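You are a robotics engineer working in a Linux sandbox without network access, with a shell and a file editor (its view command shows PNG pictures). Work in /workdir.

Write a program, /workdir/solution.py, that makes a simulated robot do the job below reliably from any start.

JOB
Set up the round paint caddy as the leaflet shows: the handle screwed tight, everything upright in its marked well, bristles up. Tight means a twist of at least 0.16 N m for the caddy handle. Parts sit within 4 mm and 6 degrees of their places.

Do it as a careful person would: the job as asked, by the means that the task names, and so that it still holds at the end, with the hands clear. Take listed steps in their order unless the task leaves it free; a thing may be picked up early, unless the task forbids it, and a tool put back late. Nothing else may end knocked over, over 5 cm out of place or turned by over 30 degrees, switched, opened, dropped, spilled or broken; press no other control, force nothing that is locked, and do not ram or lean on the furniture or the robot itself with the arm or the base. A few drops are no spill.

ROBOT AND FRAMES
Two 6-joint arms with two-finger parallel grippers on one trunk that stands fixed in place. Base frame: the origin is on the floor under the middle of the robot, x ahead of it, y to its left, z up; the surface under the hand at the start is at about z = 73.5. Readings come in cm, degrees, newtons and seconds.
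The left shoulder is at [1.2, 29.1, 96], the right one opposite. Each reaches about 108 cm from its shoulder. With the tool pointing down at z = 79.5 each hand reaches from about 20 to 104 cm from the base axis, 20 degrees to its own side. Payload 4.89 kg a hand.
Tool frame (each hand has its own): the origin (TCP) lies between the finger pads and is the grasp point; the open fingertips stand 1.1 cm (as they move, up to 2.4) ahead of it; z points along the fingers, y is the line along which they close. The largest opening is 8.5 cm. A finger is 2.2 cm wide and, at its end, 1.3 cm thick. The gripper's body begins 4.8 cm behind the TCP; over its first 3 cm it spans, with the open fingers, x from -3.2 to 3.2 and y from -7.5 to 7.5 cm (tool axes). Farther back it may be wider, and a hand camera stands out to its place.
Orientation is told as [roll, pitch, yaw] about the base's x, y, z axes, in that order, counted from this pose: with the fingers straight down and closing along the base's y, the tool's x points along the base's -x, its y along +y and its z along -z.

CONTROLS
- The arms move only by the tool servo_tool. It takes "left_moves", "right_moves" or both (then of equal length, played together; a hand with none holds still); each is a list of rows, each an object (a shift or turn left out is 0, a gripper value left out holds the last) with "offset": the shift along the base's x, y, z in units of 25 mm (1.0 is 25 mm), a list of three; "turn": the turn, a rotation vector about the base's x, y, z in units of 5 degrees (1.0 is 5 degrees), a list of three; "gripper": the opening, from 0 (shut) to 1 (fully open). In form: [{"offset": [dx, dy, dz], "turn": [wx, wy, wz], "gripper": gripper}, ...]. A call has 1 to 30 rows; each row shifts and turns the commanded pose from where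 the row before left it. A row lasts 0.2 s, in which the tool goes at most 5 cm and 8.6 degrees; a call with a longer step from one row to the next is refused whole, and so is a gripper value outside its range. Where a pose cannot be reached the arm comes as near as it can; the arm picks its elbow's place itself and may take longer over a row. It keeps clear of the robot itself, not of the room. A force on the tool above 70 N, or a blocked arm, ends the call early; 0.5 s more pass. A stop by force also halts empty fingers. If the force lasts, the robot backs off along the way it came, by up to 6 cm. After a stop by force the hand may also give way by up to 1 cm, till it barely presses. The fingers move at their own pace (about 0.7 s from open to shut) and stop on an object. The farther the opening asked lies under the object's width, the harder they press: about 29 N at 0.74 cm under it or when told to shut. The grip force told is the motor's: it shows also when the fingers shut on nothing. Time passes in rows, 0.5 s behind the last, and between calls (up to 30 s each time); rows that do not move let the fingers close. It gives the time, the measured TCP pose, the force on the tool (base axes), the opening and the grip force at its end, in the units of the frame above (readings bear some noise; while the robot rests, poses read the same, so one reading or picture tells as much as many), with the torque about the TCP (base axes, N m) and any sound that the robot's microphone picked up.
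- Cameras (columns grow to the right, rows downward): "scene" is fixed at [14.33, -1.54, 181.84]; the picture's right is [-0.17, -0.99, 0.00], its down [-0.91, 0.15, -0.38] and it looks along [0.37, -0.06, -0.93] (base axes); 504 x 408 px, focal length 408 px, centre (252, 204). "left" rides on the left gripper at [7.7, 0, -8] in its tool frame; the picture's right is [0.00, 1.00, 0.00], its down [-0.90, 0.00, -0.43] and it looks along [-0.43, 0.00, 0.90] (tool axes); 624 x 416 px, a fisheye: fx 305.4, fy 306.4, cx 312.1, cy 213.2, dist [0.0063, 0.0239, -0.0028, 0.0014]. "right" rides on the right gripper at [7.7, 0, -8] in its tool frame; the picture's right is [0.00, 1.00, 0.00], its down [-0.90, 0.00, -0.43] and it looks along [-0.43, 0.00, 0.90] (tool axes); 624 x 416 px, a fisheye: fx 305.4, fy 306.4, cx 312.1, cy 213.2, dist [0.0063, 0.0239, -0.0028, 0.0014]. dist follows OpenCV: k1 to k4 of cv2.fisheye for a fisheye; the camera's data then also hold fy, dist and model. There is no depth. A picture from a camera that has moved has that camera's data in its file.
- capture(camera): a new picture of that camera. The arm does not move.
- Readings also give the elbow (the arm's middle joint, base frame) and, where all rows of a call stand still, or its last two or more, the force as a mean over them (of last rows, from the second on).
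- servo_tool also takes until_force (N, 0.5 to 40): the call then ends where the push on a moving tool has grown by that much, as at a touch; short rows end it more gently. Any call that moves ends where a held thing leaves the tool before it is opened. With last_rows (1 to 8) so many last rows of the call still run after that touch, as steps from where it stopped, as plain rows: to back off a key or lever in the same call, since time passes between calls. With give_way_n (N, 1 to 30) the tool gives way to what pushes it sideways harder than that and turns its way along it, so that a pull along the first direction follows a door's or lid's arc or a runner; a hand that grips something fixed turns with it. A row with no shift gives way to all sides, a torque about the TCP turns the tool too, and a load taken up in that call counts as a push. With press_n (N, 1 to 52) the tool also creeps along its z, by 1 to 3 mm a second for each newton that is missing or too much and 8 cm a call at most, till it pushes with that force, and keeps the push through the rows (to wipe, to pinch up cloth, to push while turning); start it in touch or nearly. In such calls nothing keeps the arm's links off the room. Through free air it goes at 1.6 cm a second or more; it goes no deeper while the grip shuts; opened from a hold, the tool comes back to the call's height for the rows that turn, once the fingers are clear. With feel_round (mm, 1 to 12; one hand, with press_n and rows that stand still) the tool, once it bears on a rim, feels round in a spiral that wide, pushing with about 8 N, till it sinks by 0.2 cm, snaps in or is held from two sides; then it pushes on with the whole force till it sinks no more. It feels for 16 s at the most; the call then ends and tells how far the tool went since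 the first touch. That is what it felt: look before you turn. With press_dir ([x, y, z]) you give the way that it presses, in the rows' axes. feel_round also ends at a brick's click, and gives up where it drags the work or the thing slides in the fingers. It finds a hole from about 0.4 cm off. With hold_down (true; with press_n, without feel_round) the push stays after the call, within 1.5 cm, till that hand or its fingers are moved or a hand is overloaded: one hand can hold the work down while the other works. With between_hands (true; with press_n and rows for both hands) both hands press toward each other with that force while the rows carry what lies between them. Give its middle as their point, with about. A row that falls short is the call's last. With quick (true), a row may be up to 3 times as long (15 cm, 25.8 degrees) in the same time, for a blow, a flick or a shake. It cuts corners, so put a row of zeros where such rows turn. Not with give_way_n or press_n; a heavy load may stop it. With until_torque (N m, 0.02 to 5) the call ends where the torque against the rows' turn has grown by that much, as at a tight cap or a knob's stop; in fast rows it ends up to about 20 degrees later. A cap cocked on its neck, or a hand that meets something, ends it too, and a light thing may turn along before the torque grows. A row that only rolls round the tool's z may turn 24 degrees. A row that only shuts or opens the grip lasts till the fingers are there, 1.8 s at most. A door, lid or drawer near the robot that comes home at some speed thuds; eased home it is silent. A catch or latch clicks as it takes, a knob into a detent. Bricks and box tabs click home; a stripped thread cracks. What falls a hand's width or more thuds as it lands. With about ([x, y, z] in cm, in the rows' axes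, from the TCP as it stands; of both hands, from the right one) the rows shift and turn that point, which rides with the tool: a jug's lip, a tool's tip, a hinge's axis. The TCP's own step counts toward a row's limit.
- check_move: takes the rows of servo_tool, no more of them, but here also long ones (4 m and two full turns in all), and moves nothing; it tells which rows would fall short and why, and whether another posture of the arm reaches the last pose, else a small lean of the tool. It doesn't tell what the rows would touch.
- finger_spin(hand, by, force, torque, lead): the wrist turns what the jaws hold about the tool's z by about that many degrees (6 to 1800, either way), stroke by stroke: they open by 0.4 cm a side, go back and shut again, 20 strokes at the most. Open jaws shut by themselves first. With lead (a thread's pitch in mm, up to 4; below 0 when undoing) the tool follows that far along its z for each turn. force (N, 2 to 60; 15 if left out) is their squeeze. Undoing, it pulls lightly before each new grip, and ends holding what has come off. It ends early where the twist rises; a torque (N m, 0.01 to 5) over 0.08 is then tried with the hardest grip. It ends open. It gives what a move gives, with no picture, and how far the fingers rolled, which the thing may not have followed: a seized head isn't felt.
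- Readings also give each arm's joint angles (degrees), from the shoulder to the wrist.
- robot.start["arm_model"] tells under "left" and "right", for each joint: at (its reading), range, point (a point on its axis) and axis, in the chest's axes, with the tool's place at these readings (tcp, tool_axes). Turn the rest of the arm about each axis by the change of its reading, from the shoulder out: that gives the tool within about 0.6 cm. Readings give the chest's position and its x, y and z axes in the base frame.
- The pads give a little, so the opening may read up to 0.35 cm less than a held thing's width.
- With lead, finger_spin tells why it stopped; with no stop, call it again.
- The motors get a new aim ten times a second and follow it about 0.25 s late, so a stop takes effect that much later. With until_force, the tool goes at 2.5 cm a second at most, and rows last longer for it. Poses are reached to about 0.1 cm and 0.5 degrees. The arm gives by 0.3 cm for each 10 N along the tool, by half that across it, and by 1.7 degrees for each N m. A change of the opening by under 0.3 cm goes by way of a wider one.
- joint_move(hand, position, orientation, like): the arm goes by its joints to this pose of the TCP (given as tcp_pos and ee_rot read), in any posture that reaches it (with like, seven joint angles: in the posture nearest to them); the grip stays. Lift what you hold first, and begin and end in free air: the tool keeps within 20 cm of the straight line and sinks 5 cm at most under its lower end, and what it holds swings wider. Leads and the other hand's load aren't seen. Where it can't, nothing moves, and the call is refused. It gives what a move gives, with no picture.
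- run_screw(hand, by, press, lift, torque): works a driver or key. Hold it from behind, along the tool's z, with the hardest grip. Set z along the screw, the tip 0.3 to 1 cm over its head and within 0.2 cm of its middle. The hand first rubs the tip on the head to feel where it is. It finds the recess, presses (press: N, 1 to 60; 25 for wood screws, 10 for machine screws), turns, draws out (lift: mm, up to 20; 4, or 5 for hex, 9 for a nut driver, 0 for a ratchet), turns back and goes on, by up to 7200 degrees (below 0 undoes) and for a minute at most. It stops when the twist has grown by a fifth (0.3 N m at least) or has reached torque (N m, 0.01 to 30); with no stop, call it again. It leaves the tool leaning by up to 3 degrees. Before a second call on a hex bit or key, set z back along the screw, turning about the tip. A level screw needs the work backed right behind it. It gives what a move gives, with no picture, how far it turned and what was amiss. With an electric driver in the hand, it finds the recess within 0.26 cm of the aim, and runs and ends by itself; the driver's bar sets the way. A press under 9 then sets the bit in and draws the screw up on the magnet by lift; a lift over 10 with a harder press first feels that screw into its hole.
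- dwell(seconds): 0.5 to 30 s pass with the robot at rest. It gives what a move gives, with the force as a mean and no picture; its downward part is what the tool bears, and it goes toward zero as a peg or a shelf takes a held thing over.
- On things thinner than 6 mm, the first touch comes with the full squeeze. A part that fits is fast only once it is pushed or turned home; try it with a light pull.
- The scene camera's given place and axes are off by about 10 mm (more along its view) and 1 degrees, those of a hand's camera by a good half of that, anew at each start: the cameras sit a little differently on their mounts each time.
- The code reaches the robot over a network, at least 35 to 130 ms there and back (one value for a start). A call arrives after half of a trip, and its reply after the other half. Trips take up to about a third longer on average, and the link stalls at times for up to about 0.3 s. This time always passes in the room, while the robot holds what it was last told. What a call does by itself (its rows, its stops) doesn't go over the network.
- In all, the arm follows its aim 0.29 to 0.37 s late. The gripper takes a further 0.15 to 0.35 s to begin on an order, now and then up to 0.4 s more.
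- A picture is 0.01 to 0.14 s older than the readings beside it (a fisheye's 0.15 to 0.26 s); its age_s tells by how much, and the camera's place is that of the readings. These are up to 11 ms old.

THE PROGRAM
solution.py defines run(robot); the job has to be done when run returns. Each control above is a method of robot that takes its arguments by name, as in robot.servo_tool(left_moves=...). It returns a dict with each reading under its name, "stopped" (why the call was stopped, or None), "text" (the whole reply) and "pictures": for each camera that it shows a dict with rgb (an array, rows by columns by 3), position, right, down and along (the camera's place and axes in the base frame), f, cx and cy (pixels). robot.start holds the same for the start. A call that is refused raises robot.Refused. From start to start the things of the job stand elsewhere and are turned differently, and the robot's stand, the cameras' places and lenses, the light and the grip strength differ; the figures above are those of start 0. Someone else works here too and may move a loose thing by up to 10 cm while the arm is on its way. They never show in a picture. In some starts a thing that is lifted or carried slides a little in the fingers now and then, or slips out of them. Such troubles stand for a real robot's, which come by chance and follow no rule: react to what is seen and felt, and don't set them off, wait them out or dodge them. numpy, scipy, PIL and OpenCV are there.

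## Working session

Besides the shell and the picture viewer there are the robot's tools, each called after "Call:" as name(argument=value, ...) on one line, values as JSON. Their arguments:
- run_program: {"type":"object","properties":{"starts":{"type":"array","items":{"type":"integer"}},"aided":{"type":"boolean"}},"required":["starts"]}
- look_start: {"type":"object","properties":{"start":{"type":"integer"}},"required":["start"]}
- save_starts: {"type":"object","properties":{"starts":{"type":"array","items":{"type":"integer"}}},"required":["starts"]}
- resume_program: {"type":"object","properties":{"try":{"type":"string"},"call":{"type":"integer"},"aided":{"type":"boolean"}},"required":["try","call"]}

Start 0 reads:
clock: 0.0
left_tcp_pos: [64.38, 6.09, 101.5]
left_ee_rot: [0.0, 0.0, 0.0]
left_wrist_force: [-0.1, -0.3, -0.5]
left_ft_torque: [0.0, 0.04, 0.03]
left_opening: 8.51
left_grasp_force: 0.1
left_joint angles: [20.3, 26.5, 0.0, 75.9, 102.3, 90.0, 20.4]
left_elbow: [23.3, 34.76, 134.3]
right_tcp_pos: [53.41, -45.55, 105.41]
right_ee_rot: [0.0, 0.0, 0.0]
right_wrist_force: [0.3, -1.3, -0.7]
right_ft_torque: [-0.02, 0.01, 0.03]
right_opening: 8.53
right_grasp_force: 0.0
right_joint angles: [-20.7, -3.5, 0.0, 106.5, 103.1, 90.0, -20.7]
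right_elbow: [4.02, -40.27, 138.32]
chest position: [-0.0, 0.0, 95.99]
chest axes: [[1.0, 0.0004, 0.0], [-0.0004, 1.0, 0.0], [0.0, 0.0, 1.0]]
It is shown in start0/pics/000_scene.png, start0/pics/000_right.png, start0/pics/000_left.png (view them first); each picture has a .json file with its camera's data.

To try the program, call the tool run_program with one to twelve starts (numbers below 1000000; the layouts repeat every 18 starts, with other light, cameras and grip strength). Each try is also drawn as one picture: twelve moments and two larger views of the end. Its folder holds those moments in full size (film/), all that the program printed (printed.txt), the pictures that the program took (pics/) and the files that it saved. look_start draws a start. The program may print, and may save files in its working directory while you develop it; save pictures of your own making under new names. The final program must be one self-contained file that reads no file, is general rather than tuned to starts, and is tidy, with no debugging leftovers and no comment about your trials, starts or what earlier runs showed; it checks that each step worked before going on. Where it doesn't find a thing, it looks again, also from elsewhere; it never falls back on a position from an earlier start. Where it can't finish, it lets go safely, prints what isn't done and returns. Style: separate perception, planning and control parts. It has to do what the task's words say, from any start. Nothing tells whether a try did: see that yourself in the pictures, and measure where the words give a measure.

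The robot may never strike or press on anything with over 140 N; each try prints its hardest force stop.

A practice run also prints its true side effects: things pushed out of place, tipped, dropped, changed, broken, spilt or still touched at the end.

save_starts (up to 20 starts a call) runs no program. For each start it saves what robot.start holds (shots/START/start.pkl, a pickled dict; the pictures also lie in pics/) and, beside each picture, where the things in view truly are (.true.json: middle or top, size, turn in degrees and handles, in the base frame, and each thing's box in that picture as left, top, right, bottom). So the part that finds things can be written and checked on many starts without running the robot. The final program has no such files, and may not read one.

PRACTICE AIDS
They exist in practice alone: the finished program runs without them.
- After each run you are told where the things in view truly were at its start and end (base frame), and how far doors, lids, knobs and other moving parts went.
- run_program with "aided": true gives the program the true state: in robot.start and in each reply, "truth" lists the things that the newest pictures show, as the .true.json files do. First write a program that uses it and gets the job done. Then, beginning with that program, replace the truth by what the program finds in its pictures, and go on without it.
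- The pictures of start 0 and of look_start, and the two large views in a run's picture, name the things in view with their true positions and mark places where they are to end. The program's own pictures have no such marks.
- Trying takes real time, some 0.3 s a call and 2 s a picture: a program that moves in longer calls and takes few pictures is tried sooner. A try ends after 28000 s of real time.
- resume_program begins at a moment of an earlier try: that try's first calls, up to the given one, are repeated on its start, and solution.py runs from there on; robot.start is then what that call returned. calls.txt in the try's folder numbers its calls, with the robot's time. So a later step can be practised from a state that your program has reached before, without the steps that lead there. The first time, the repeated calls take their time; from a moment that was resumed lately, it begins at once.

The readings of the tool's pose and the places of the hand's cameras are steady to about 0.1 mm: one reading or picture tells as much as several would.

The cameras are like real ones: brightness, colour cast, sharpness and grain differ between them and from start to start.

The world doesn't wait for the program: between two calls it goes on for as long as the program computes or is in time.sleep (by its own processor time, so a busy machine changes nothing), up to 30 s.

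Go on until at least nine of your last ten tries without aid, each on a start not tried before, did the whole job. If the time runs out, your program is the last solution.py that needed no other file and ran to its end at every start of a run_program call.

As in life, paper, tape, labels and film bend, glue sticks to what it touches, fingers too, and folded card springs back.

```bash
cd /workdir; ls -laR . | head -50; cat start0/pics/*.json; nproc; free -g; python3 -c "import cv2, scipy, numpy; print(cv2.__version__, scipy.__version__, numpy.__version__)"; pip list 2>/dev/null
```

```text
.:
total 16
drwxr-xr-x  4 agent agent 4096 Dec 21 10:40 .
drwxr-xr-x 22 root  root  4096 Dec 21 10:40 ..
drwxr-xr-x  2 agent agent 4096 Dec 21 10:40 pics
drwxr-xr-x  3 agent agent 4096 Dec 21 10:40 start0

./pics:
total 8
drwxr-xr-x 2 agent agent 4096 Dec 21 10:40 .
drwxr-xr-x 4 agent agent 4096 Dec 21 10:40 ..

./start0:
total 12
drwxr-xr-x 3 agent agent 4096 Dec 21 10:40 .
drwxr-xr-x 4 agent agent 4096 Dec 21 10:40 ..
drwxr-xr-x 2 agent agent 4096 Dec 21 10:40 pics

./start0/pics:
total 1084
drwxr-xr-x 2 agent agent   4096 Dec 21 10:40 .
drwxr-xr-x 3 agent agent   4096 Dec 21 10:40 ..
-rw-r--r-- 1 agent agent    269 Jan  1  1970 000_left.json
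-rw-r--r-- 1 agent agent 379691 Jan  1  1970 000_left.png
-rw-r--r-- 1 agent agent    270 Jan  1  1970 000_right.json
-rw-r--r-- 1 agent agent 373829 Jan  1  1970 000_right.png
-rw-r--r-- 1 agent agent    196 Jan  1  1970 000_scene.json
-rw-r--r-- 1 agent agent 330873 Jan  1  1970 000_scene.png
{"position": [56.65, 6.09, 109.54], "right": [0.0004, 1.0, -0.0006], "down": [0.9035, -0.0001, 0.4285], "along": [0.4285, -0.0007, -0.9035], "f": 305.4, "cx": 312.1, "cy": 213.2, "fy": 306.4, "dist": [0.0063, 0.0239, -0.0028, 0.0014], "model": "fisheye", "age_s": 0.24}{"position": [45.7, -45.51, 113.29], "right": [0.0015, 1.0, 0.0002], "down": [0.9031, -0.0014, 0.4294], "along": [0.4294, -0.0004, -0.9031], "f": 305.4, "cx": 312.1, "cy": 213.2, "fy": 306.4, "dist": [0.0063, 0.0239, -0.0028, 0.0014], "model": "fisheye", "age_s": 0.222}{"position": [14.33, -1.54, 181.84], "right": [-0.1665, -0.986, 0.0], "down": [-0.9135, 0.1542, -0.3764], "along": [0.3711, -0.0627, -0.9265], "f": 408.5, "cx": 252.0, "cy": 204.0, "age_s": 0.031}2
               total        used        free      shared  buff/cache   available
Mem:               3           0           3           0           0           3
Swap:              0           0           0
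4.12.0 1.16.1 2.3.5
```

View /workdir/start0/pics/000_scene.png

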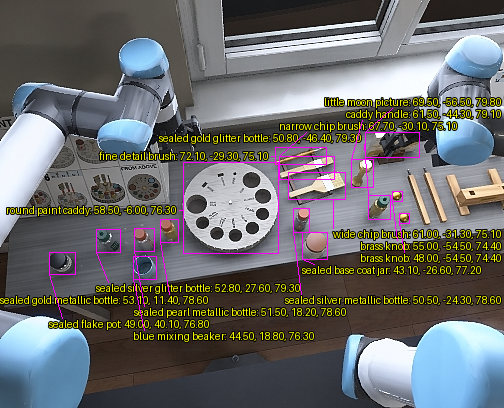

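View /workdir/start0/pics/000_right.png

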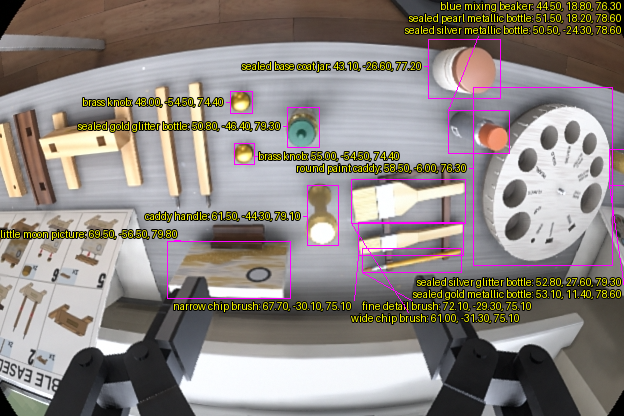

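View /workdir/start0/pics/000_left.png

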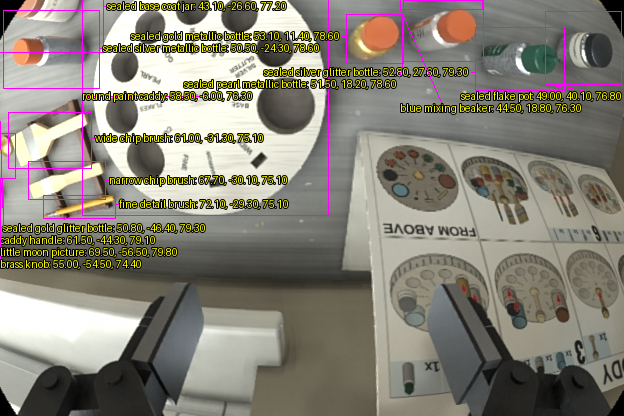

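Call:
save_starts(starts=[0,1,2,3,4,5,6,7,8,9,10,11,12,13,14,15,16,17])

```text
shots/0: start.pkl, pics/000_scene.true.json, pics/000_right.true.json, pics/000_left.true.json
shots/1: start.pkl, pics/000_scene.true.json, pics/000_right.true.json, pics/000_left.true.json
shots/2: start.pkl, pics/000_scene.true.json, pics/000_right.true.json, pics/000_left.true.json
shots/3: start.pkl, pics/000_scene.true.json, pics/000_right.true.json, pics/000_left.true.json
shots/4: start.pkl, pics/000_scene.true.json, pics/000_right.true.json, pics/000_left.true.json
shots/5: start.pkl, pics/000_scene.true.json, pics/000_right.true.json, pics/000_left.true.json
shots/6: start.pkl, pics/000_scene.true.json, pics/000_right.true.json, pics/000_left.true.json
shots/7: start.pkl, pics/000_scene.true.json, pics/000_right.true.json, pics/000_left.true.json
shots/8: start.pkl, pics/000_scene.true.json, pics/000_right.true.json, pics/000_left.true.json
shots/9: start.pkl, pics/000_scene.true.json, pics/000_right.true.json, pics/000_left.true.json
shots/10: start.pkl, pics/000_scene.true.json, pics/000_right.true.json, pics/000_left.true.json
shots/11: start.pkl, pics/000_scene.true.json, pics/000_right.true.json, pics/000_left.true.json
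shots/12: start.pkl, pics/000_scene.true.json, pics/000_right.true.json, pics/000_left.true.json
shots/13: start.pkl, pics/000_scene.true.json, pics/000_right.true.json, pics/000_left.true.json
shots/14: start.pkl, pics/000_scene.true.json, pics/000_right.true.json, pics/000_left.true.json
shots/15: start.pkl, pics/000_scene.true.json, pics/000_right.true.json, pics/000_left.true.json
shots/16: start.pkl, pics/000_scene.true.json, pics/000_right.true.json, pics/000_left.true.json
shots/17: start.pkl, pics/000_scene.true.json, pics/000_right.true.json, pics/000_left.true.json
```

Call:
look_start(start=1)

```text
clock: 0.0
left_tcp_pos: [69.84, 33.38, 98.75]
left_ee_rot: [0.0, 0.0, 0.0]
left_wrist_force: [0.1, 1.0, -1.3]
left_ft_torque: [0.02, 0.03, 0.04]
left_opening: 8.49
left_grasp_force: 0.1
left_joint angles: [-4.3, 21.9, 0.0, 86.6, 108.6, 90.0, -4.3]
left_elbow: [22.22, 42.6, 135.46]
right_tcp_pos: [64.35, -23.54, 107.75]
right_ee_rot: [0.0, 0.0, 0.0]
right_wrist_force: [-0.9, 0.2, -0.3]
right_ft_torque: [0.01, -0.02, -0.01]
right_opening: 8.52
right_grasp_force: 0.0
right_joint angles: [4.9, 14.8, 0.0, 82.8, 97.5, 90.0, 4.9]
right_elbow: [16.56, -40.66, 136.97]
chest position: [0.01, -0.02, 95.99]
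chest axes: [[1.0, 0.0, 0.0], [0.0, 1.0, 0.0], [0.0, 0.0, 1.0]]
pictures: runs/002_start1/pics/000_scene.png, runs/002_start1/pics/000_right.png, runs/002_start1/pics/000_left.png
```

```bash
cd /workdir; ls -R shots/0; cat shots/0/pics/000_scene.true.json; python3 -c "
import pickle
d=pickle.load(open('shots/0/start.pkl','rb'))
for k,v in d.items():
    if k=='pictures':
        for c,p in v.items():
            print(c,{a:(b if a!='rgb' else b.shape) for a,b in p.items()})
    else: print(k,repr(v))
"
```

```text
shots/0:
pics
start.pkl

shots/0/pics:
000_left.json
000_left.png
000_left.true.json
000_right.json
000_right.png
000_right.true.json
000_scene.json
000_scene.png
000_scene.true.json
{"time_s": 0.0, "things": [{"name": "round paint caddy", "centre": [58.5, -6.0, 76.3], "size": [26.4, 26.4, 5.7], "yaw": -90.0, "tilt": 0, "foot_top_z": [73.5, 79.2], "box": [183, 162, 278, 253]}, {"name": "sealed base coat jar", "centre": [43.1, -26.6, 77.2], "size": [5.6, 5.6, 7.4], "yaw": 142.0, "tilt": 0, "foot_top_z": [73.5, 80.9], "box": [302, 232, 327, 259]}, {"name": "sealed silver glitter bottle", "centre": [52.8, 27.6, 79.3], "size": [3.5, 3.5, 11.6], "yaw": -42.0, "tilt": 0, "foot_top_z": [73.5, 85.1], "box": [96, 229, 120, 252]}, {"name": "sealed gold glitter bottle", "centre": [50.8, -46.4, 79.3], "size": [3.5, 3.5, 11.6], "yaw": 131.0, "tilt": 0, "foot_top_z": [73.5, 85.1], "box": [368, 195, 390, 219]}, {"name": "sealed silver metallic bottle", "centre": [50.5, -24.3, 78.6], "size": [3.5, 3.5, 10.2], "yaw": -87.0, "tilt": 0, "foot_top_z": [73.5, 83.7], "box": [293, 208, 309, 232]}, {"name": "sealed gold metallic bottle", "centre": [53.1, 11.4, 78.6], "size": [3.5, 3.5, 10.2], "yaw": 113.0, "tilt": 0, "foot_top_z": [73.5, 83.7], "box": [160, 219, 178, 242]}, {"name":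 "sealed pearl metallic bottle", "centre": [51.5, 18.2, 78.6], "size": [3.5, 3.5, 10.2], "yaw": 6.0, "tilt": 0, "foot_top_z": [73.5, 83.7], "box": [134, 228, 154, 251]}, {"name": "sealed flake pot", "centre": [49.0, 40.1, 76.8], "size": [4.4, 4.4, 6.6], "yaw": -11.0, "tilt": 0, "foot_top_z": [73.5, 80.1], "box": [49, 252, 75, 274]}, {"name": "blue mixing beaker", "centre": [44.5, 18.8, 76.3], "size": [5.0, 5.0, 5.6], "yaw": -174.0, "tilt": 0, "foot_top_z": [73.5, 79.1], "box": [133, 256, 156, 279]}, {"name": "fine detail brush", "centre": [72.1, -29.3, 75.1], "size": [0.8, 0.8, 16.8], "yaw": 10.0, "tilt": 90, "foot_top_z": [74.7, 75.5], "box": [275, 147, 326, 164]}, {"name": "narrow chip brush", "centre": [67.7, -30.1, 75.1], "size": [2.6, 0.9, 16.8], "yaw": 10.0, "tilt": 90, "foot_top_z": [74.6, 75.6], "box": [279, 156, 334, 179]}, {"name": "wide chip brush", "centre": [61.0, -31.3, 75.1], "size": [5.1, 0.9, 16.8], "yaw": 10.0, "tilt": 90, "foot_top_z": [74.6, 75.6], "box": [288, 172, 345, 199]}, {"name": "caddy handle", "centre": [61.5, -44.3, 79.1], "size": [3.6, 3.6, 11.2], "yaw": -122.0, "tilt": 0, "foot_top_z": [73.5, 84.7], "box": [351, 159, 373, 187]}, {"name": "little moon picture", "centre": [69.5, -56.5, 79.8], "size": [15.0, 1.5, 11.0], "yaw": -90.0, "tilt": 0, "foot_top_z": [74.3, 85.3], "box": [365, 132, 419, 157]}, {"name": "brass knob", "centre": [55.0, -54.5, 74.4], "size": [2.6, 2.6, 1.8], "yaw": 90.0, "tilt": 0, "foot_top_z": [73.5, 75.3], "box": [392, 191, 402, 201]}, {"name": "brass knob", "centre": [48.0, -54.5, 74.4], "size": [2.6, 2.6, 1.8], "yaw": 90.0, "tilt": 0, "foot_top_z": [73.5, 75.3], "box": [399, 213, 409, 223]}]}stopped None
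text 'clock: 0.0\nleft_tcp_pos: [64.38, 6.09, 101.5]\nleft_ee_rot: [0.0, 0.0, 0.0]\nleft_wrist_force: [-0.1, -0.3, -0.5]\nleft_ft_torque: [0.0, 0.04, 0.03]\nleft_opening: 8.51\nleft_grasp_force: 0.1\nleft_joint angles: [20.3, 26.5, 0.0, 75.9, 102.3, 90.0, 20.4]\nleft_elbow: [23.3, 34.76, 134.3]\nright_tcp_pos: [53.41, -45.55, 105.41]\nright_ee_rot: [0.0, 0.0, 0.0]\nright_wrist_force: [0.3, -1.3, -0.7]\nright_ft_torque: [-0.02, 0.01, 0.03]\nright_opening: 8.53\nright_grasp_force: 0.0\nright_joint angles: [-20.7, -3.5, 0.0, 106.5, 103.1, 90.0, -20.7]\nright_elbow: [4.02, -40.27, 138.32]\nchest position: [-0.0, 0.0, 95.99]\nchest axes: [[1.0, 0.0004, 0.0], [-0.0004, 1.0, 0.0], [0.0, 0.0, 1.0]]'
clock 0.0
left_tcp_pos [64.38, 6.09, 101.5]
left_ee_rot [0.0, 0.0, 0.0]
left_wrist_force [-0.1, -0.3, -0.5]
left_ft_torque [0.0, 0.04, 0.03]
left_opening 8.51
left_grasp_force 0.1
left_joint angles [20.3, 26.5, 0.0, 75.9, 102.3, 90.0, 20.4]
left_elbow [23.3, 34.76, 134.3]
right_tcp_pos [53.41, -45.55, 105.41]
right_ee_rot [0.0, 0.0, 0.0]
right_wrist_force [0.3, -1.3, -0.7]
right_ft_torque [-0.02, 0.01, 0.03]
right_opening 8.53
right_grasp_force 0.0
right_joint angles [-20.7, -3.5, 0.0, 106.5, 103.1, 90.0, -20.7]
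right_elbow [4.02, -40.27, 138.32]
chest position [-0.0, 0.0, 95.99]
chest axes [[1.0, 0.0004, 0.0], [-0.0004, 1.0, 0.0], [0.0, 0.0, 1.0]]
scene {'position': array([ 14.33,  -1.54, 181.84]), 'right': array([-0.1665, -0.986 ,  0.    ]), 'down': array([-0.9135,  0.1542, -0.3764]), 'along': array([ 0.3711, -0.0627, -0.9265]), 'f': 408.5, 'cx': 252.0, 'cy': 204.0, 'age_s': 0.031, 'rgb': (408, 504, 3)}
right {'position': array([ 45.7 , -45.51, 113.29]), 'right': array([1.5e-03, 1.0e+00, 2.0e-04]), 'down': array([ 0.9031, -0.0014,  0.4294]), 'along': array([ 4.294e-01, -4.000e-04, -9.031e-01]), 'f': 305.4, 'cx': 312.1, 'cy': 213.2, 'fy': 306.4, 'dist': array([ 0.0063,  0.0239, -0.0028,  0.0014]), 'model': 'fisheye', 'age_s': 0.222, 'rgb': (416, 624, 3)}
left {'position': array([ 56.65,   6.09, 109.54]), 'right': array([ 4.e-04,  1.e+00, -6.e-04]), 'down': array([ 9.035e-01, -1.000e-04,  4.285e-01]), 'along': array([ 4.285e-01, -7.000e-04, -9.035e-01]), 'f': 305.4, 'cx': 312.1, 'cy': 213.2, 'fy': 306.4, 'dist': array([ 0.0063,  0.0239, -0.0028,  0.0014]), 'model': 'fisheye', 'age_s': 0.24, 'rgb': (416, 624, 3)}
arm_model {'left': {'at': [20.33, 26.46, 0.0, 75.85, 102.32, 89.99, 20.36], 'range': [[-170.0, 170.0], [-95.0, 112.0], [0.0, 0.0], [2.0, 164.0], [-66.0, 273.0], [-170.0, 170.0], [-175.0, 175.0]], 'point': [[6.0, 42.0, 0.0], [1.21, 29.06, 0.0], [1.21, 29.06, 0.0], [23.51, 34.76, 38.05], [59.43, 21.46, 29.69], [55.01, 9.55, 29.69], [64.39, 6.07, 19.69]], 'axis': [[0.0, 0.0, -1.0], [0.3475, 0.9377, 0.0], [0.0, 0.0, 0.0], [0.3475, 0.9377, 0.0], [-0.3475, -0.9377, 0.0], [0.9377, -0.3475, 0.0002], [-0.0001, 0.0003, 1.0]], 'slides': [False, False, False, False, False, False, False], 'tcp': [64.39, 6.07, 5.49], 'tool_axes': [[-1.0, -0.0004, -0.0001], [-0.0004, 1.0, -0.0003], [0.0001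, -0.0003, -1.0]]}, 'right': {'at': [-20.71, -3.51, 0.0, 106.53, 103.06, 89.95, -20.67], 'range': [[-170.0, 170.0], [-95.0, 112.0], [0.0, 0.0], [2.0, 164.0], [-66.0, 273.0], [-170.0, 170.0], [-175.0, 175.0]], 'point': [[6.0, -42.0, 0.0], [10.88, -29.09, 0.0], [10.88, -29.09, 0.0], [3.81, -40.42, 42.42], [39.54, -53.93, 33.59], [44.03, -42.05, 33.59], [53.39, -45.58, 23.59]], 'axis': [[0.0, 0.0, 1.0], [0.3536, 0.9354, 0.0], [0.0, 0.0, 0.0], [0.3536, 0.9354, 0.0], [-0.3536, -0.9354, 0.0], [-0.9354, 0.3536, -0.0006], [0.0009, 0.0006, -1.0]], 'slides': [False, False, False, False, False, False, False], 'tcp': [53.4, -45.57, 9.39], 'tool_axes': [[-1.0, 0.0006, -0.0009], [0.0006, 1.0, 0.0006], [0.0009, 0.0006, -1.0]]}}
```

View /workdir/runs/002_start1/pics/000_scene.png

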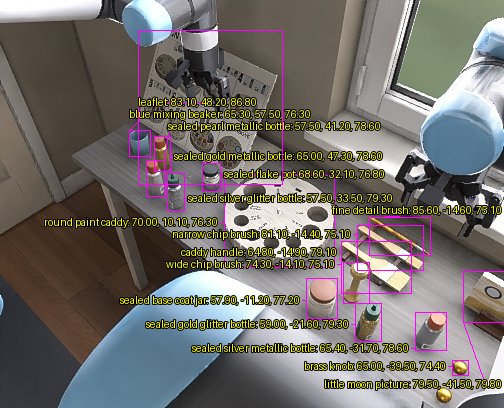

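```bash
cd /workdir; mkdir -p v; cat > mont.py <<'E'
import pickle,numpy as np,cv2,json
for cam in ['scene']:
  for g in range(3):
    ims=[]
    for s in range(g*6,g*6+6):
        d=pickle.load(open(f'shots/{s}/start.pkl','rb'))
        p=d['pictures'][cam]
        im=p['rgb'].copy()
        print(s,im.shape,p['position'],p['along'],p['f'],d['left_tcp_pos'],d['right_tcp_pos'],d['chest position'], [(k,v['rgb'].shape,v['f'],v.get('model')) for k,v in d['pictures'].items() if k!='scene'])
        im=cv2.resize(im,(630,510),interpolation=cv2.INTER_CUBIC)
        cv2.putText(im,str(s),(5,30),0,1,(255,255,0),2)
        ims.append(im)
    m=np.vstack([np.hstack(ims[:3]),np.hstack(ims[3:])])
    cv2.imwrite(f'v/m_{cam}{g}.png',m[...,::-1])
E
python3 mont.py
python3 - <<'E'
import json
for s in range(18):
    T={}
    for c in ['scene','left','right']:
        for t in json.load(open(f'/workdir/shots/{s}/pics/000_{c}.true.json'))['things']:
            T[t['name']]=t
    print(s,'; '.join(f"{n.replace('sealed ','').replace(' bottle','')} {t['centre'][0]:.0f},{t['centre'][1]:.0f}"+(f" y{t['yaw']:.0f}" if ('brush' in n or 'paint' in n or 'leaf' in n) else '') for n,t in T.items()), T['round paint caddy']['foot_top_z'])
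E
```

```text
0 (408, 504, 3) [ 14.33  -1.54 181.84] [ 0.3711 -0.0627 -0.9265] 408.5 [64.38, 6.09, 101.5] [53.41, -45.55, 105.41] [-0.0, 0.0, 95.99] [('right', (416, 624, 3), 305.4, 'fisheye'), ('left', (416, 624, 3), 305.4, 'fisheye')]
1 (408, 504, 3) [ 10.65 -32.17 160.74] [ 0.5047  0.4509 -0.7362] 449.8 [69.84, 33.38, 98.75] [64.35, -23.54, 107.75] [0.01, -0.02, 95.99] [('right', (416, 624, 3), 305.4, 'fisheye'), ('left', (416, 624, 3), 305.4, 'fisheye')]
2 (408, 504, 3) [  7.65  99.1  161.32] [ 0.4966 -0.634  -0.5928] 560.5 [54.32, 13.86, 104.15] [55.53, -40.48, 107.72] [-0.0, 0.0, 96.0] [('right', (416, 624, 3), 305.4, 'fisheye'), ('left', (416, 624, 3), 305.4, 'fisheye')]
3 (408, 504, 3) [  7.28 -71.54 106.57] [ 0.6298  0.7491 -0.2052] 434.8 [62.98, 16.48, 105.4] [51.29, -22.64, 106.72] [-0.01, 0.01, 95.99] [('right', (416, 624, 3), 305.4, 'fisheye'), ('left', (416, 624, 3), 305.4, 'fisheye')]
4 (408, 504, 3) [-15.88  82.7  218.3 ] [ 0.4865 -0.5087 -0.7103] 560.5 [55.48, 7.92, 99.07] [51.97, -32.12, 102.64] [-0.0, -0.01, 95.99] [('right', (416, 624, 3), 305.4, 'fisheye'), ('left', (416, 624, 3), 305.4, 'fisheye')]
5 (408, 504, 3) [ 25.55  91.75 113.09] [ 0.399  -0.8723 -0.2826] 478.1 [55.69, 6.35, 105.6] [52.68, -31.25, 103.98] [0.01, 0.01, 96.0] [('right', (416, 624, 3), 305.4, 'fisheye'), ('left', (416, 624, 3), 305.4, 'fisheye')]
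6 (408, 504, 3) [ 21.1  -34.22 169.58] [ 0.3244  0.3098 -0.8937] 454.9 [60.58, 27.45, 100.83] [64.37, -37.07, 101.08] [0.0, 0.01, 96.0] [('right', (416, 624, 3), 305.4, 'fisheye'), ('left', (416, 624, 3), 305.4, 'fisheye')]
7 (408, 504, 3) [ 17.58  65.19 139.65] [ 0.4852 -0.6507 -0.584 ] 433.4 [55.04, 10.69, 105.4] [54.67, -37.99, 104.42] [-0.01, 0.01, 96.0] [('right', (416, 624, 3), 305.4, 'fisheye'), ('left', (416, 624, 3), 305.4, 'fisheye')]
8 (408, 504, 3) [  6.18 106.87 225.85] [ 0.351  -0.5264 -0.7744] 560.5 [70.72, 36.83, 101.94] [58.05, -28.85, 99.25] [0.01, 0.01, 96.0] [('right', (416, 624, 3), 305.4, 'fisheye'), ('left', (416, 624, 3), 305.4, 'fisheye')]
9 (408, 504, 3) [   1.57 -103.08  212.7 ] [ 0.3941  0.5763 -0.7159] 560.5 [53.17, 17.72, 108.62] [49.52, -33.26, 109.53] [-0.01, 0.0, 96.01] [('right', (416, 624, 3), 305.4, 'fisheye'), ('left', (416, 624, 3), 305.4, 'fisheye')]
10 (408, 504, 3) [ 13.83 -33.97 166.79] [ 0.3927  0.3749 -0.8398] 397.8 [64.24, 16.43, 100.64] [59.14, -27.64, 107.24] [0.0, 0.0, 96.0] [('right', (416, 624, 3), 305.4, 'fisheye'), ('left', (416, 624, 3), 305.4, 'fisheye')]
11 (408, 504, 3) [ -1.41  75.64 140.93] [ 0.5934 -0.6128 -0.5219] 448.3 [57.03, 16.11, 104.66] [65.06, -36.53, 104.95] [0.0, -0.01, 95.99] [('right', (416, 624, 3), 305.4, 'fisheye'), ('left', (416, 624, 3), 305.4, 'fisheye')]
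12 (408, 504, 3) [ 24.55  86.88 144.77] [ 0.3965 -0.6946 -0.6003] 477.4 [63.37, 21.21, 109.4] [53.49, -16.78, 109.16] [0.01, -0.0, 95.99] [('right', (416, 624, 3), 305.4, 'fisheye'), ('left', (416, 624, 3), 305.4, 'fisheye')]
13 (408, 504, 3) [ 13.09  77.24 123.4 ] [ 0.6105 -0.7072 -0.3566] 485.4 [55.97, 2.99, 105.36] [58.26, -35.83, 109.15] [-0.01, -0.01, 96.01] [('right', (416, 624, 3), 305.4, 'fisheye'), ('left', (416, 624, 3), 305.4, 'fisheye')]
14 (408, 504, 3) [ 20.17  68.92 146.8 ] [ 0.5195 -0.5113 -0.6846] 519.5 [54.58, 12.82, 101.51] [58.87, -43.07, 105.1] [0.01, 0.01, 96.03] [('right', (416, 624, 3), 305.4, 'fisheye'), ('left', (416, 624, 3), 305.4, 'fisheye')]
15 (408, 504, 3) [ 32.55  88.53 108.41] [ 0.452  -0.8645 -0.2196] 485.2 [55.15, 9.93, 107.68] [56.23, -34.59, 101.02] [-0.02, -0.01, 95.99] [('right', (416, 624, 3), 305.4, 'fisheye'), ('left', (416, 624, 3), 305.4, 'fisheye')]
16 (408, 504, 3) [ 13.62  79.19 139.09] [ 0.4662 -0.6593 -0.5899] 432.1 [52.47, 19.72, 99.29] [68.2, -36.99, 99.5] [-0.03, -0.01, 96.01] [('right', (416, 624, 3), 305.4, 'fisheye'), ('left', (416, 624, 3), 305.4, 'fisheye')]
17 (408, 504, 3) [ 10.36  93.15 159.62] [ 0.461  -0.6768 -0.5739] 560.5 [55.84, 4.83, 107.54] [47.66, -36.06, 108.68] [0.01, -0.01, 96.01] [('right', (416, 624, 3), 305.4, 'fisheye'), ('left', (416, 624, 3), 305.4, 'fisheye')]
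0 round paint caddy 58,-6 y-90; base coat jar 43,-27; silver glitter 53,28; gold glitter 51,-46; silver metallic 50,-24; gold metallic 53,11; pearl metallic 52,18; flake pot 49,40; blue mixing beaker 44,19; fine detail brush 72,-29 y10; narrow chip brush 68,-30 y10; wide chip brush 61,-31 y10; caddy handle 62,-44; little moon picture 70,-56; brass knob 48,-54 [73.5, 79.2]
1 round paint caddy 70,10 y-92; base coat jar 58,-11; silver glitter 58,34; gold glitter 59,-22; silver metallic 65,-32; gold metallic 65,47; pearl metallic 58,41; flake pot 69,32; blue mixing beaker 65,58; fine detail brush 86,-15 y-2; narrow chip brush 81,-14 y-2; wide chip brush 74,-14 y-2; caddy handle 65,-15; leaflet 83,48 y-90; little moon picture 80,-42; brass knob 65,-40 [73.5, 79.2]
2 round paint caddy 72,-0 y-87; base coat jar 61,-19; silver glitter 67,45; gold glitter 72,-37; silver metallic 71,-24; gold metallic 66,21; pearl metallic 63,27; flake pot 74,19; blue mixing beaker 67,35; fine detail brush 91,-24 y6; narrow chip brush 87,-25 y6; wide chip brush 80,-25 y6; caddy handle 66,-41; brass knob 70,-50; easel mast 69,-56 [73.5, 79.2]
3 round paint caddy 74,0 y-94; base coat jar 68,-41; silver glitter 75,43; gold glitter 72,-22; silver metallic 60,-26; gold metallic 67,38; pearl metallic 60,32; flake pot 62,22; blue mixing beaker 72,26; fine detail brush 92,-24 y13; narrow chip brush 88,-25 y13; wide chip brush 81,-27 y13; caddy handle 61,-19; leaflet 89,37 y-90; brass knob 63,-50 [73.5, 79.2]
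4 round paint caddy 82,-9 y-90; base coat jar 68,-33; silver glitter 76,9; gold glitter 65,-50; silver metallic 67,-42; gold metallic 77,28; pearl metallic 78,19; flake pot 69,29; blue mixing beaker 69,16; fine detail brush 95,-41 y-17; narrow chip brush 91,-40 y-17; wide chip brush 84,-38 y-17; caddy handle 76,-30; brass knob 68,-60 [73.5, 79.2]
5 round paint caddy 68,-1 y-90; base coat jar 58,-23; silver glitter 60,40; gold glitter 54,-40; silver metallic 56,-33; gold metallic 60,30; pearl metallic 53,24; flake pot 62,18; blue mixing beaker 68,38; fine detail brush 84,-24 y5; narrow chip brush 79,-25 y5; wide chip brush 73,-25 y5; caddy handle 80,-37; brass knob 65,-50; brush rest 77,-24 y-85 [73.5, 79.2]
6 round paint caddy 61,5 y-92; base coat jar 61,-23; silver glitter 55,31; gold glitter 58,-35; silver metallic 82,-3; gold metallic 65,25; pearl metallic 63,35; flake pot 59,24; blue mixing beaker 59,44; fine detail brush 82,-23 y-3; narrow chip brush 77,-22 y-3; wide chip brush 70,-22 y-3; caddy handle 54,-13; little moon picture 74,-46; brass knob 60,-44; leaflet 79,42 y-89 [73.5, 79.2]
7 round paint caddy 68,-11 y-90; base coat jar 66,-33; silver glitter 52,21; gold glitter 64,-46; silver metallic 56,-49; gold metallic 55,8; pearl metallic 67,19; flake pot 60,15; blue mixing beaker 60,34; fine detail brush 87,-39 y-3; narrow chip brush 82,-38 y-3; wide chip brush 76,-38 y-3; caddy handle 59,-37; brass knob 65,-60; brush rest 81,-37 y-93 [73.5, 79.2]
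8 round paint caddy 74,9 y-90; base coat jar 62,-11; silver glitter 69,42; gold glitter 70,-28; silver metallic 61,-24; gold metallic 58,29; pearl metallic 66,49; flake pot 71,27; blue mixing beaker 65,35; fine detail brush 90,-20 y1; narrow chip brush 85,-20 y1; wide chip brush 78,-20 y1; caddy handle 71,-11; leaflet 87,47 y-92; brass knob 70,-40 [73.5, 79.2]
9 round paint caddy 83,-2 y0; base coat jar 65,-20; silver glitter 65,24; gold glitter 63,-42; silver metallic 70,-31; gold metallic 75,18; pearl metallic 71,43; flake pot 80,29; blue mixing beaker 67,33; fine detail brush 98,-30 y-6; narrow chip brush 93,-30 y-6; wide chip brush 86,-29 y-6; caddy handle 76,-24; brass knob 68,-50 [73.5, 79.2]
10 round paint caddy 66,4 y6; base coat jar 49,-31; silver glitter 54,49; gold glitter 56,-35; silver metallic 61,-25; gold metallic 49,26; pearl metallic 56,38; flake pot 49,41; blue mixing beaker 62,32; fine detail brush 82,-20 y4; narrow chip brush 78,-20 y4; wide chip brush 71,-21 y4; caddy handle 57,-14; leaflet 79,42 y-90; little moon picture 74,-46; brass knob 60,-44 [73.5, 79.2]
11 round paint caddy 63,4 y-178; base coat jar 55,-23; silver glitter 41,28; gold glitter 49,-30; silver metallic 55,-14; gold metallic 47,39; pearl metallic 44,3; flake pot 60,24; blue mixing beaker 50,27; fine detail brush 75,-20 y3; narrow chip brush 71,-20 y3; wide chip brush 64,-20 y3; caddy handle 47,-14; little moon picture 70,-46; picture holder 70,-46; brass knob 55,-44 [73.5, 79.2]
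12 round paint caddy 66,9 y91; base coat jar 52,-9; silver glitter 52,38; gold glitter 64,-28; silver metallic 62,-10; gold metallic 49,24; pearl metallic 56,50; flake pot 61,43; blue mixing beaker 65,34; fine detail brush 82,-17 y-3; narrow chip brush 77,-16 y-3; wide chip brush 71,-16 y-3; caddy handle 52,-19; leaflet 80,46 y-90; brush rest 75,-15 y-93; brass knob 53,-40 [73.5, 79.2]
13 round paint caddy 76,-5 y-93; base coat jar 66,-25; silver glitter 58,10; gold glitter 79,-47; silver metallic 69,-33; gold metallic 75,32; pearl metallic 58,19; flake pot 64,21; blue mixing beaker 72,16; fine detail brush 89,-33 y2; narrow chip brush 84,-33 y2; wide chip brush 77,-34 y2; caddy handle 62,-42; brass knob 70,-54; brush rest 82,-32 y-88 [73.5, 79.2]
14 round paint caddy 73,-1 y-92; base coat jar 60,-19; silver glitter 64,31; gold glitter 62,-37; silver metallic 66,-30; gold metallic 64,46; pearl metallic 65,20; flake pot 75,18; blue mixing beaker 72,32; fine detail brush 92,-25 y0; narrow chip brush 87,-25 y0; wide chip brush 80,-25 y0; caddy handle 70,-20; brass knob 70,-50; easel mast 69,-56 [73.5, 79.2]
15 round paint caddy 78,-6 y-90; base coat jar 67,-26; silver glitter 68,14; gold glitter 68,-37; silver metallic 82,-43; gold metallic 79,12; pearl metallic 65,25; flake pot 72,35; blue mixing beaker 77,22; fine detail brush 97,-32 y-12; narrow chip brush 93,-32 y-12; wide chip brush 86,-30 y-12; caddy handle 67,-44; brass knob 75,-54; easel mast 74,-60 [73.5, 79.2]
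16 round paint caddy 62,4 y-92; base coat jar 80,-2; silver glitter 61,23; gold glitter 55,-24; silver metallic 59,-37; gold metallic 50,22; pearl metallic 60,29; flake pot 62,41; blue mixing beaker 53,38; fine detail brush 75,-23 y-7; narrow chip brush 70,-22 y-7; wide chip brush 64,-22 y-7; caddy handle 55,-15; little moon picture 74,-46; picture holder 74,-46; brass knob 60,-44 [73.5, 79.2]
17 round paint caddy 74,-11 y-90; base coat jar 70,-35; silver glitter 71,31; gold glitter 61,-35; silver metallic 60,-50; gold metallic 68,7; pearl metallic 69,23; flake pot 73,16; blue mixing beaker 64,16; fine detail brush 91,-38 y-16; narrow chip brush 87,-37 y-16; wide chip brush 80,-35 y-16; caddy handle 68,-49; brass knob 63,-60 [73.5, 79.2]
```

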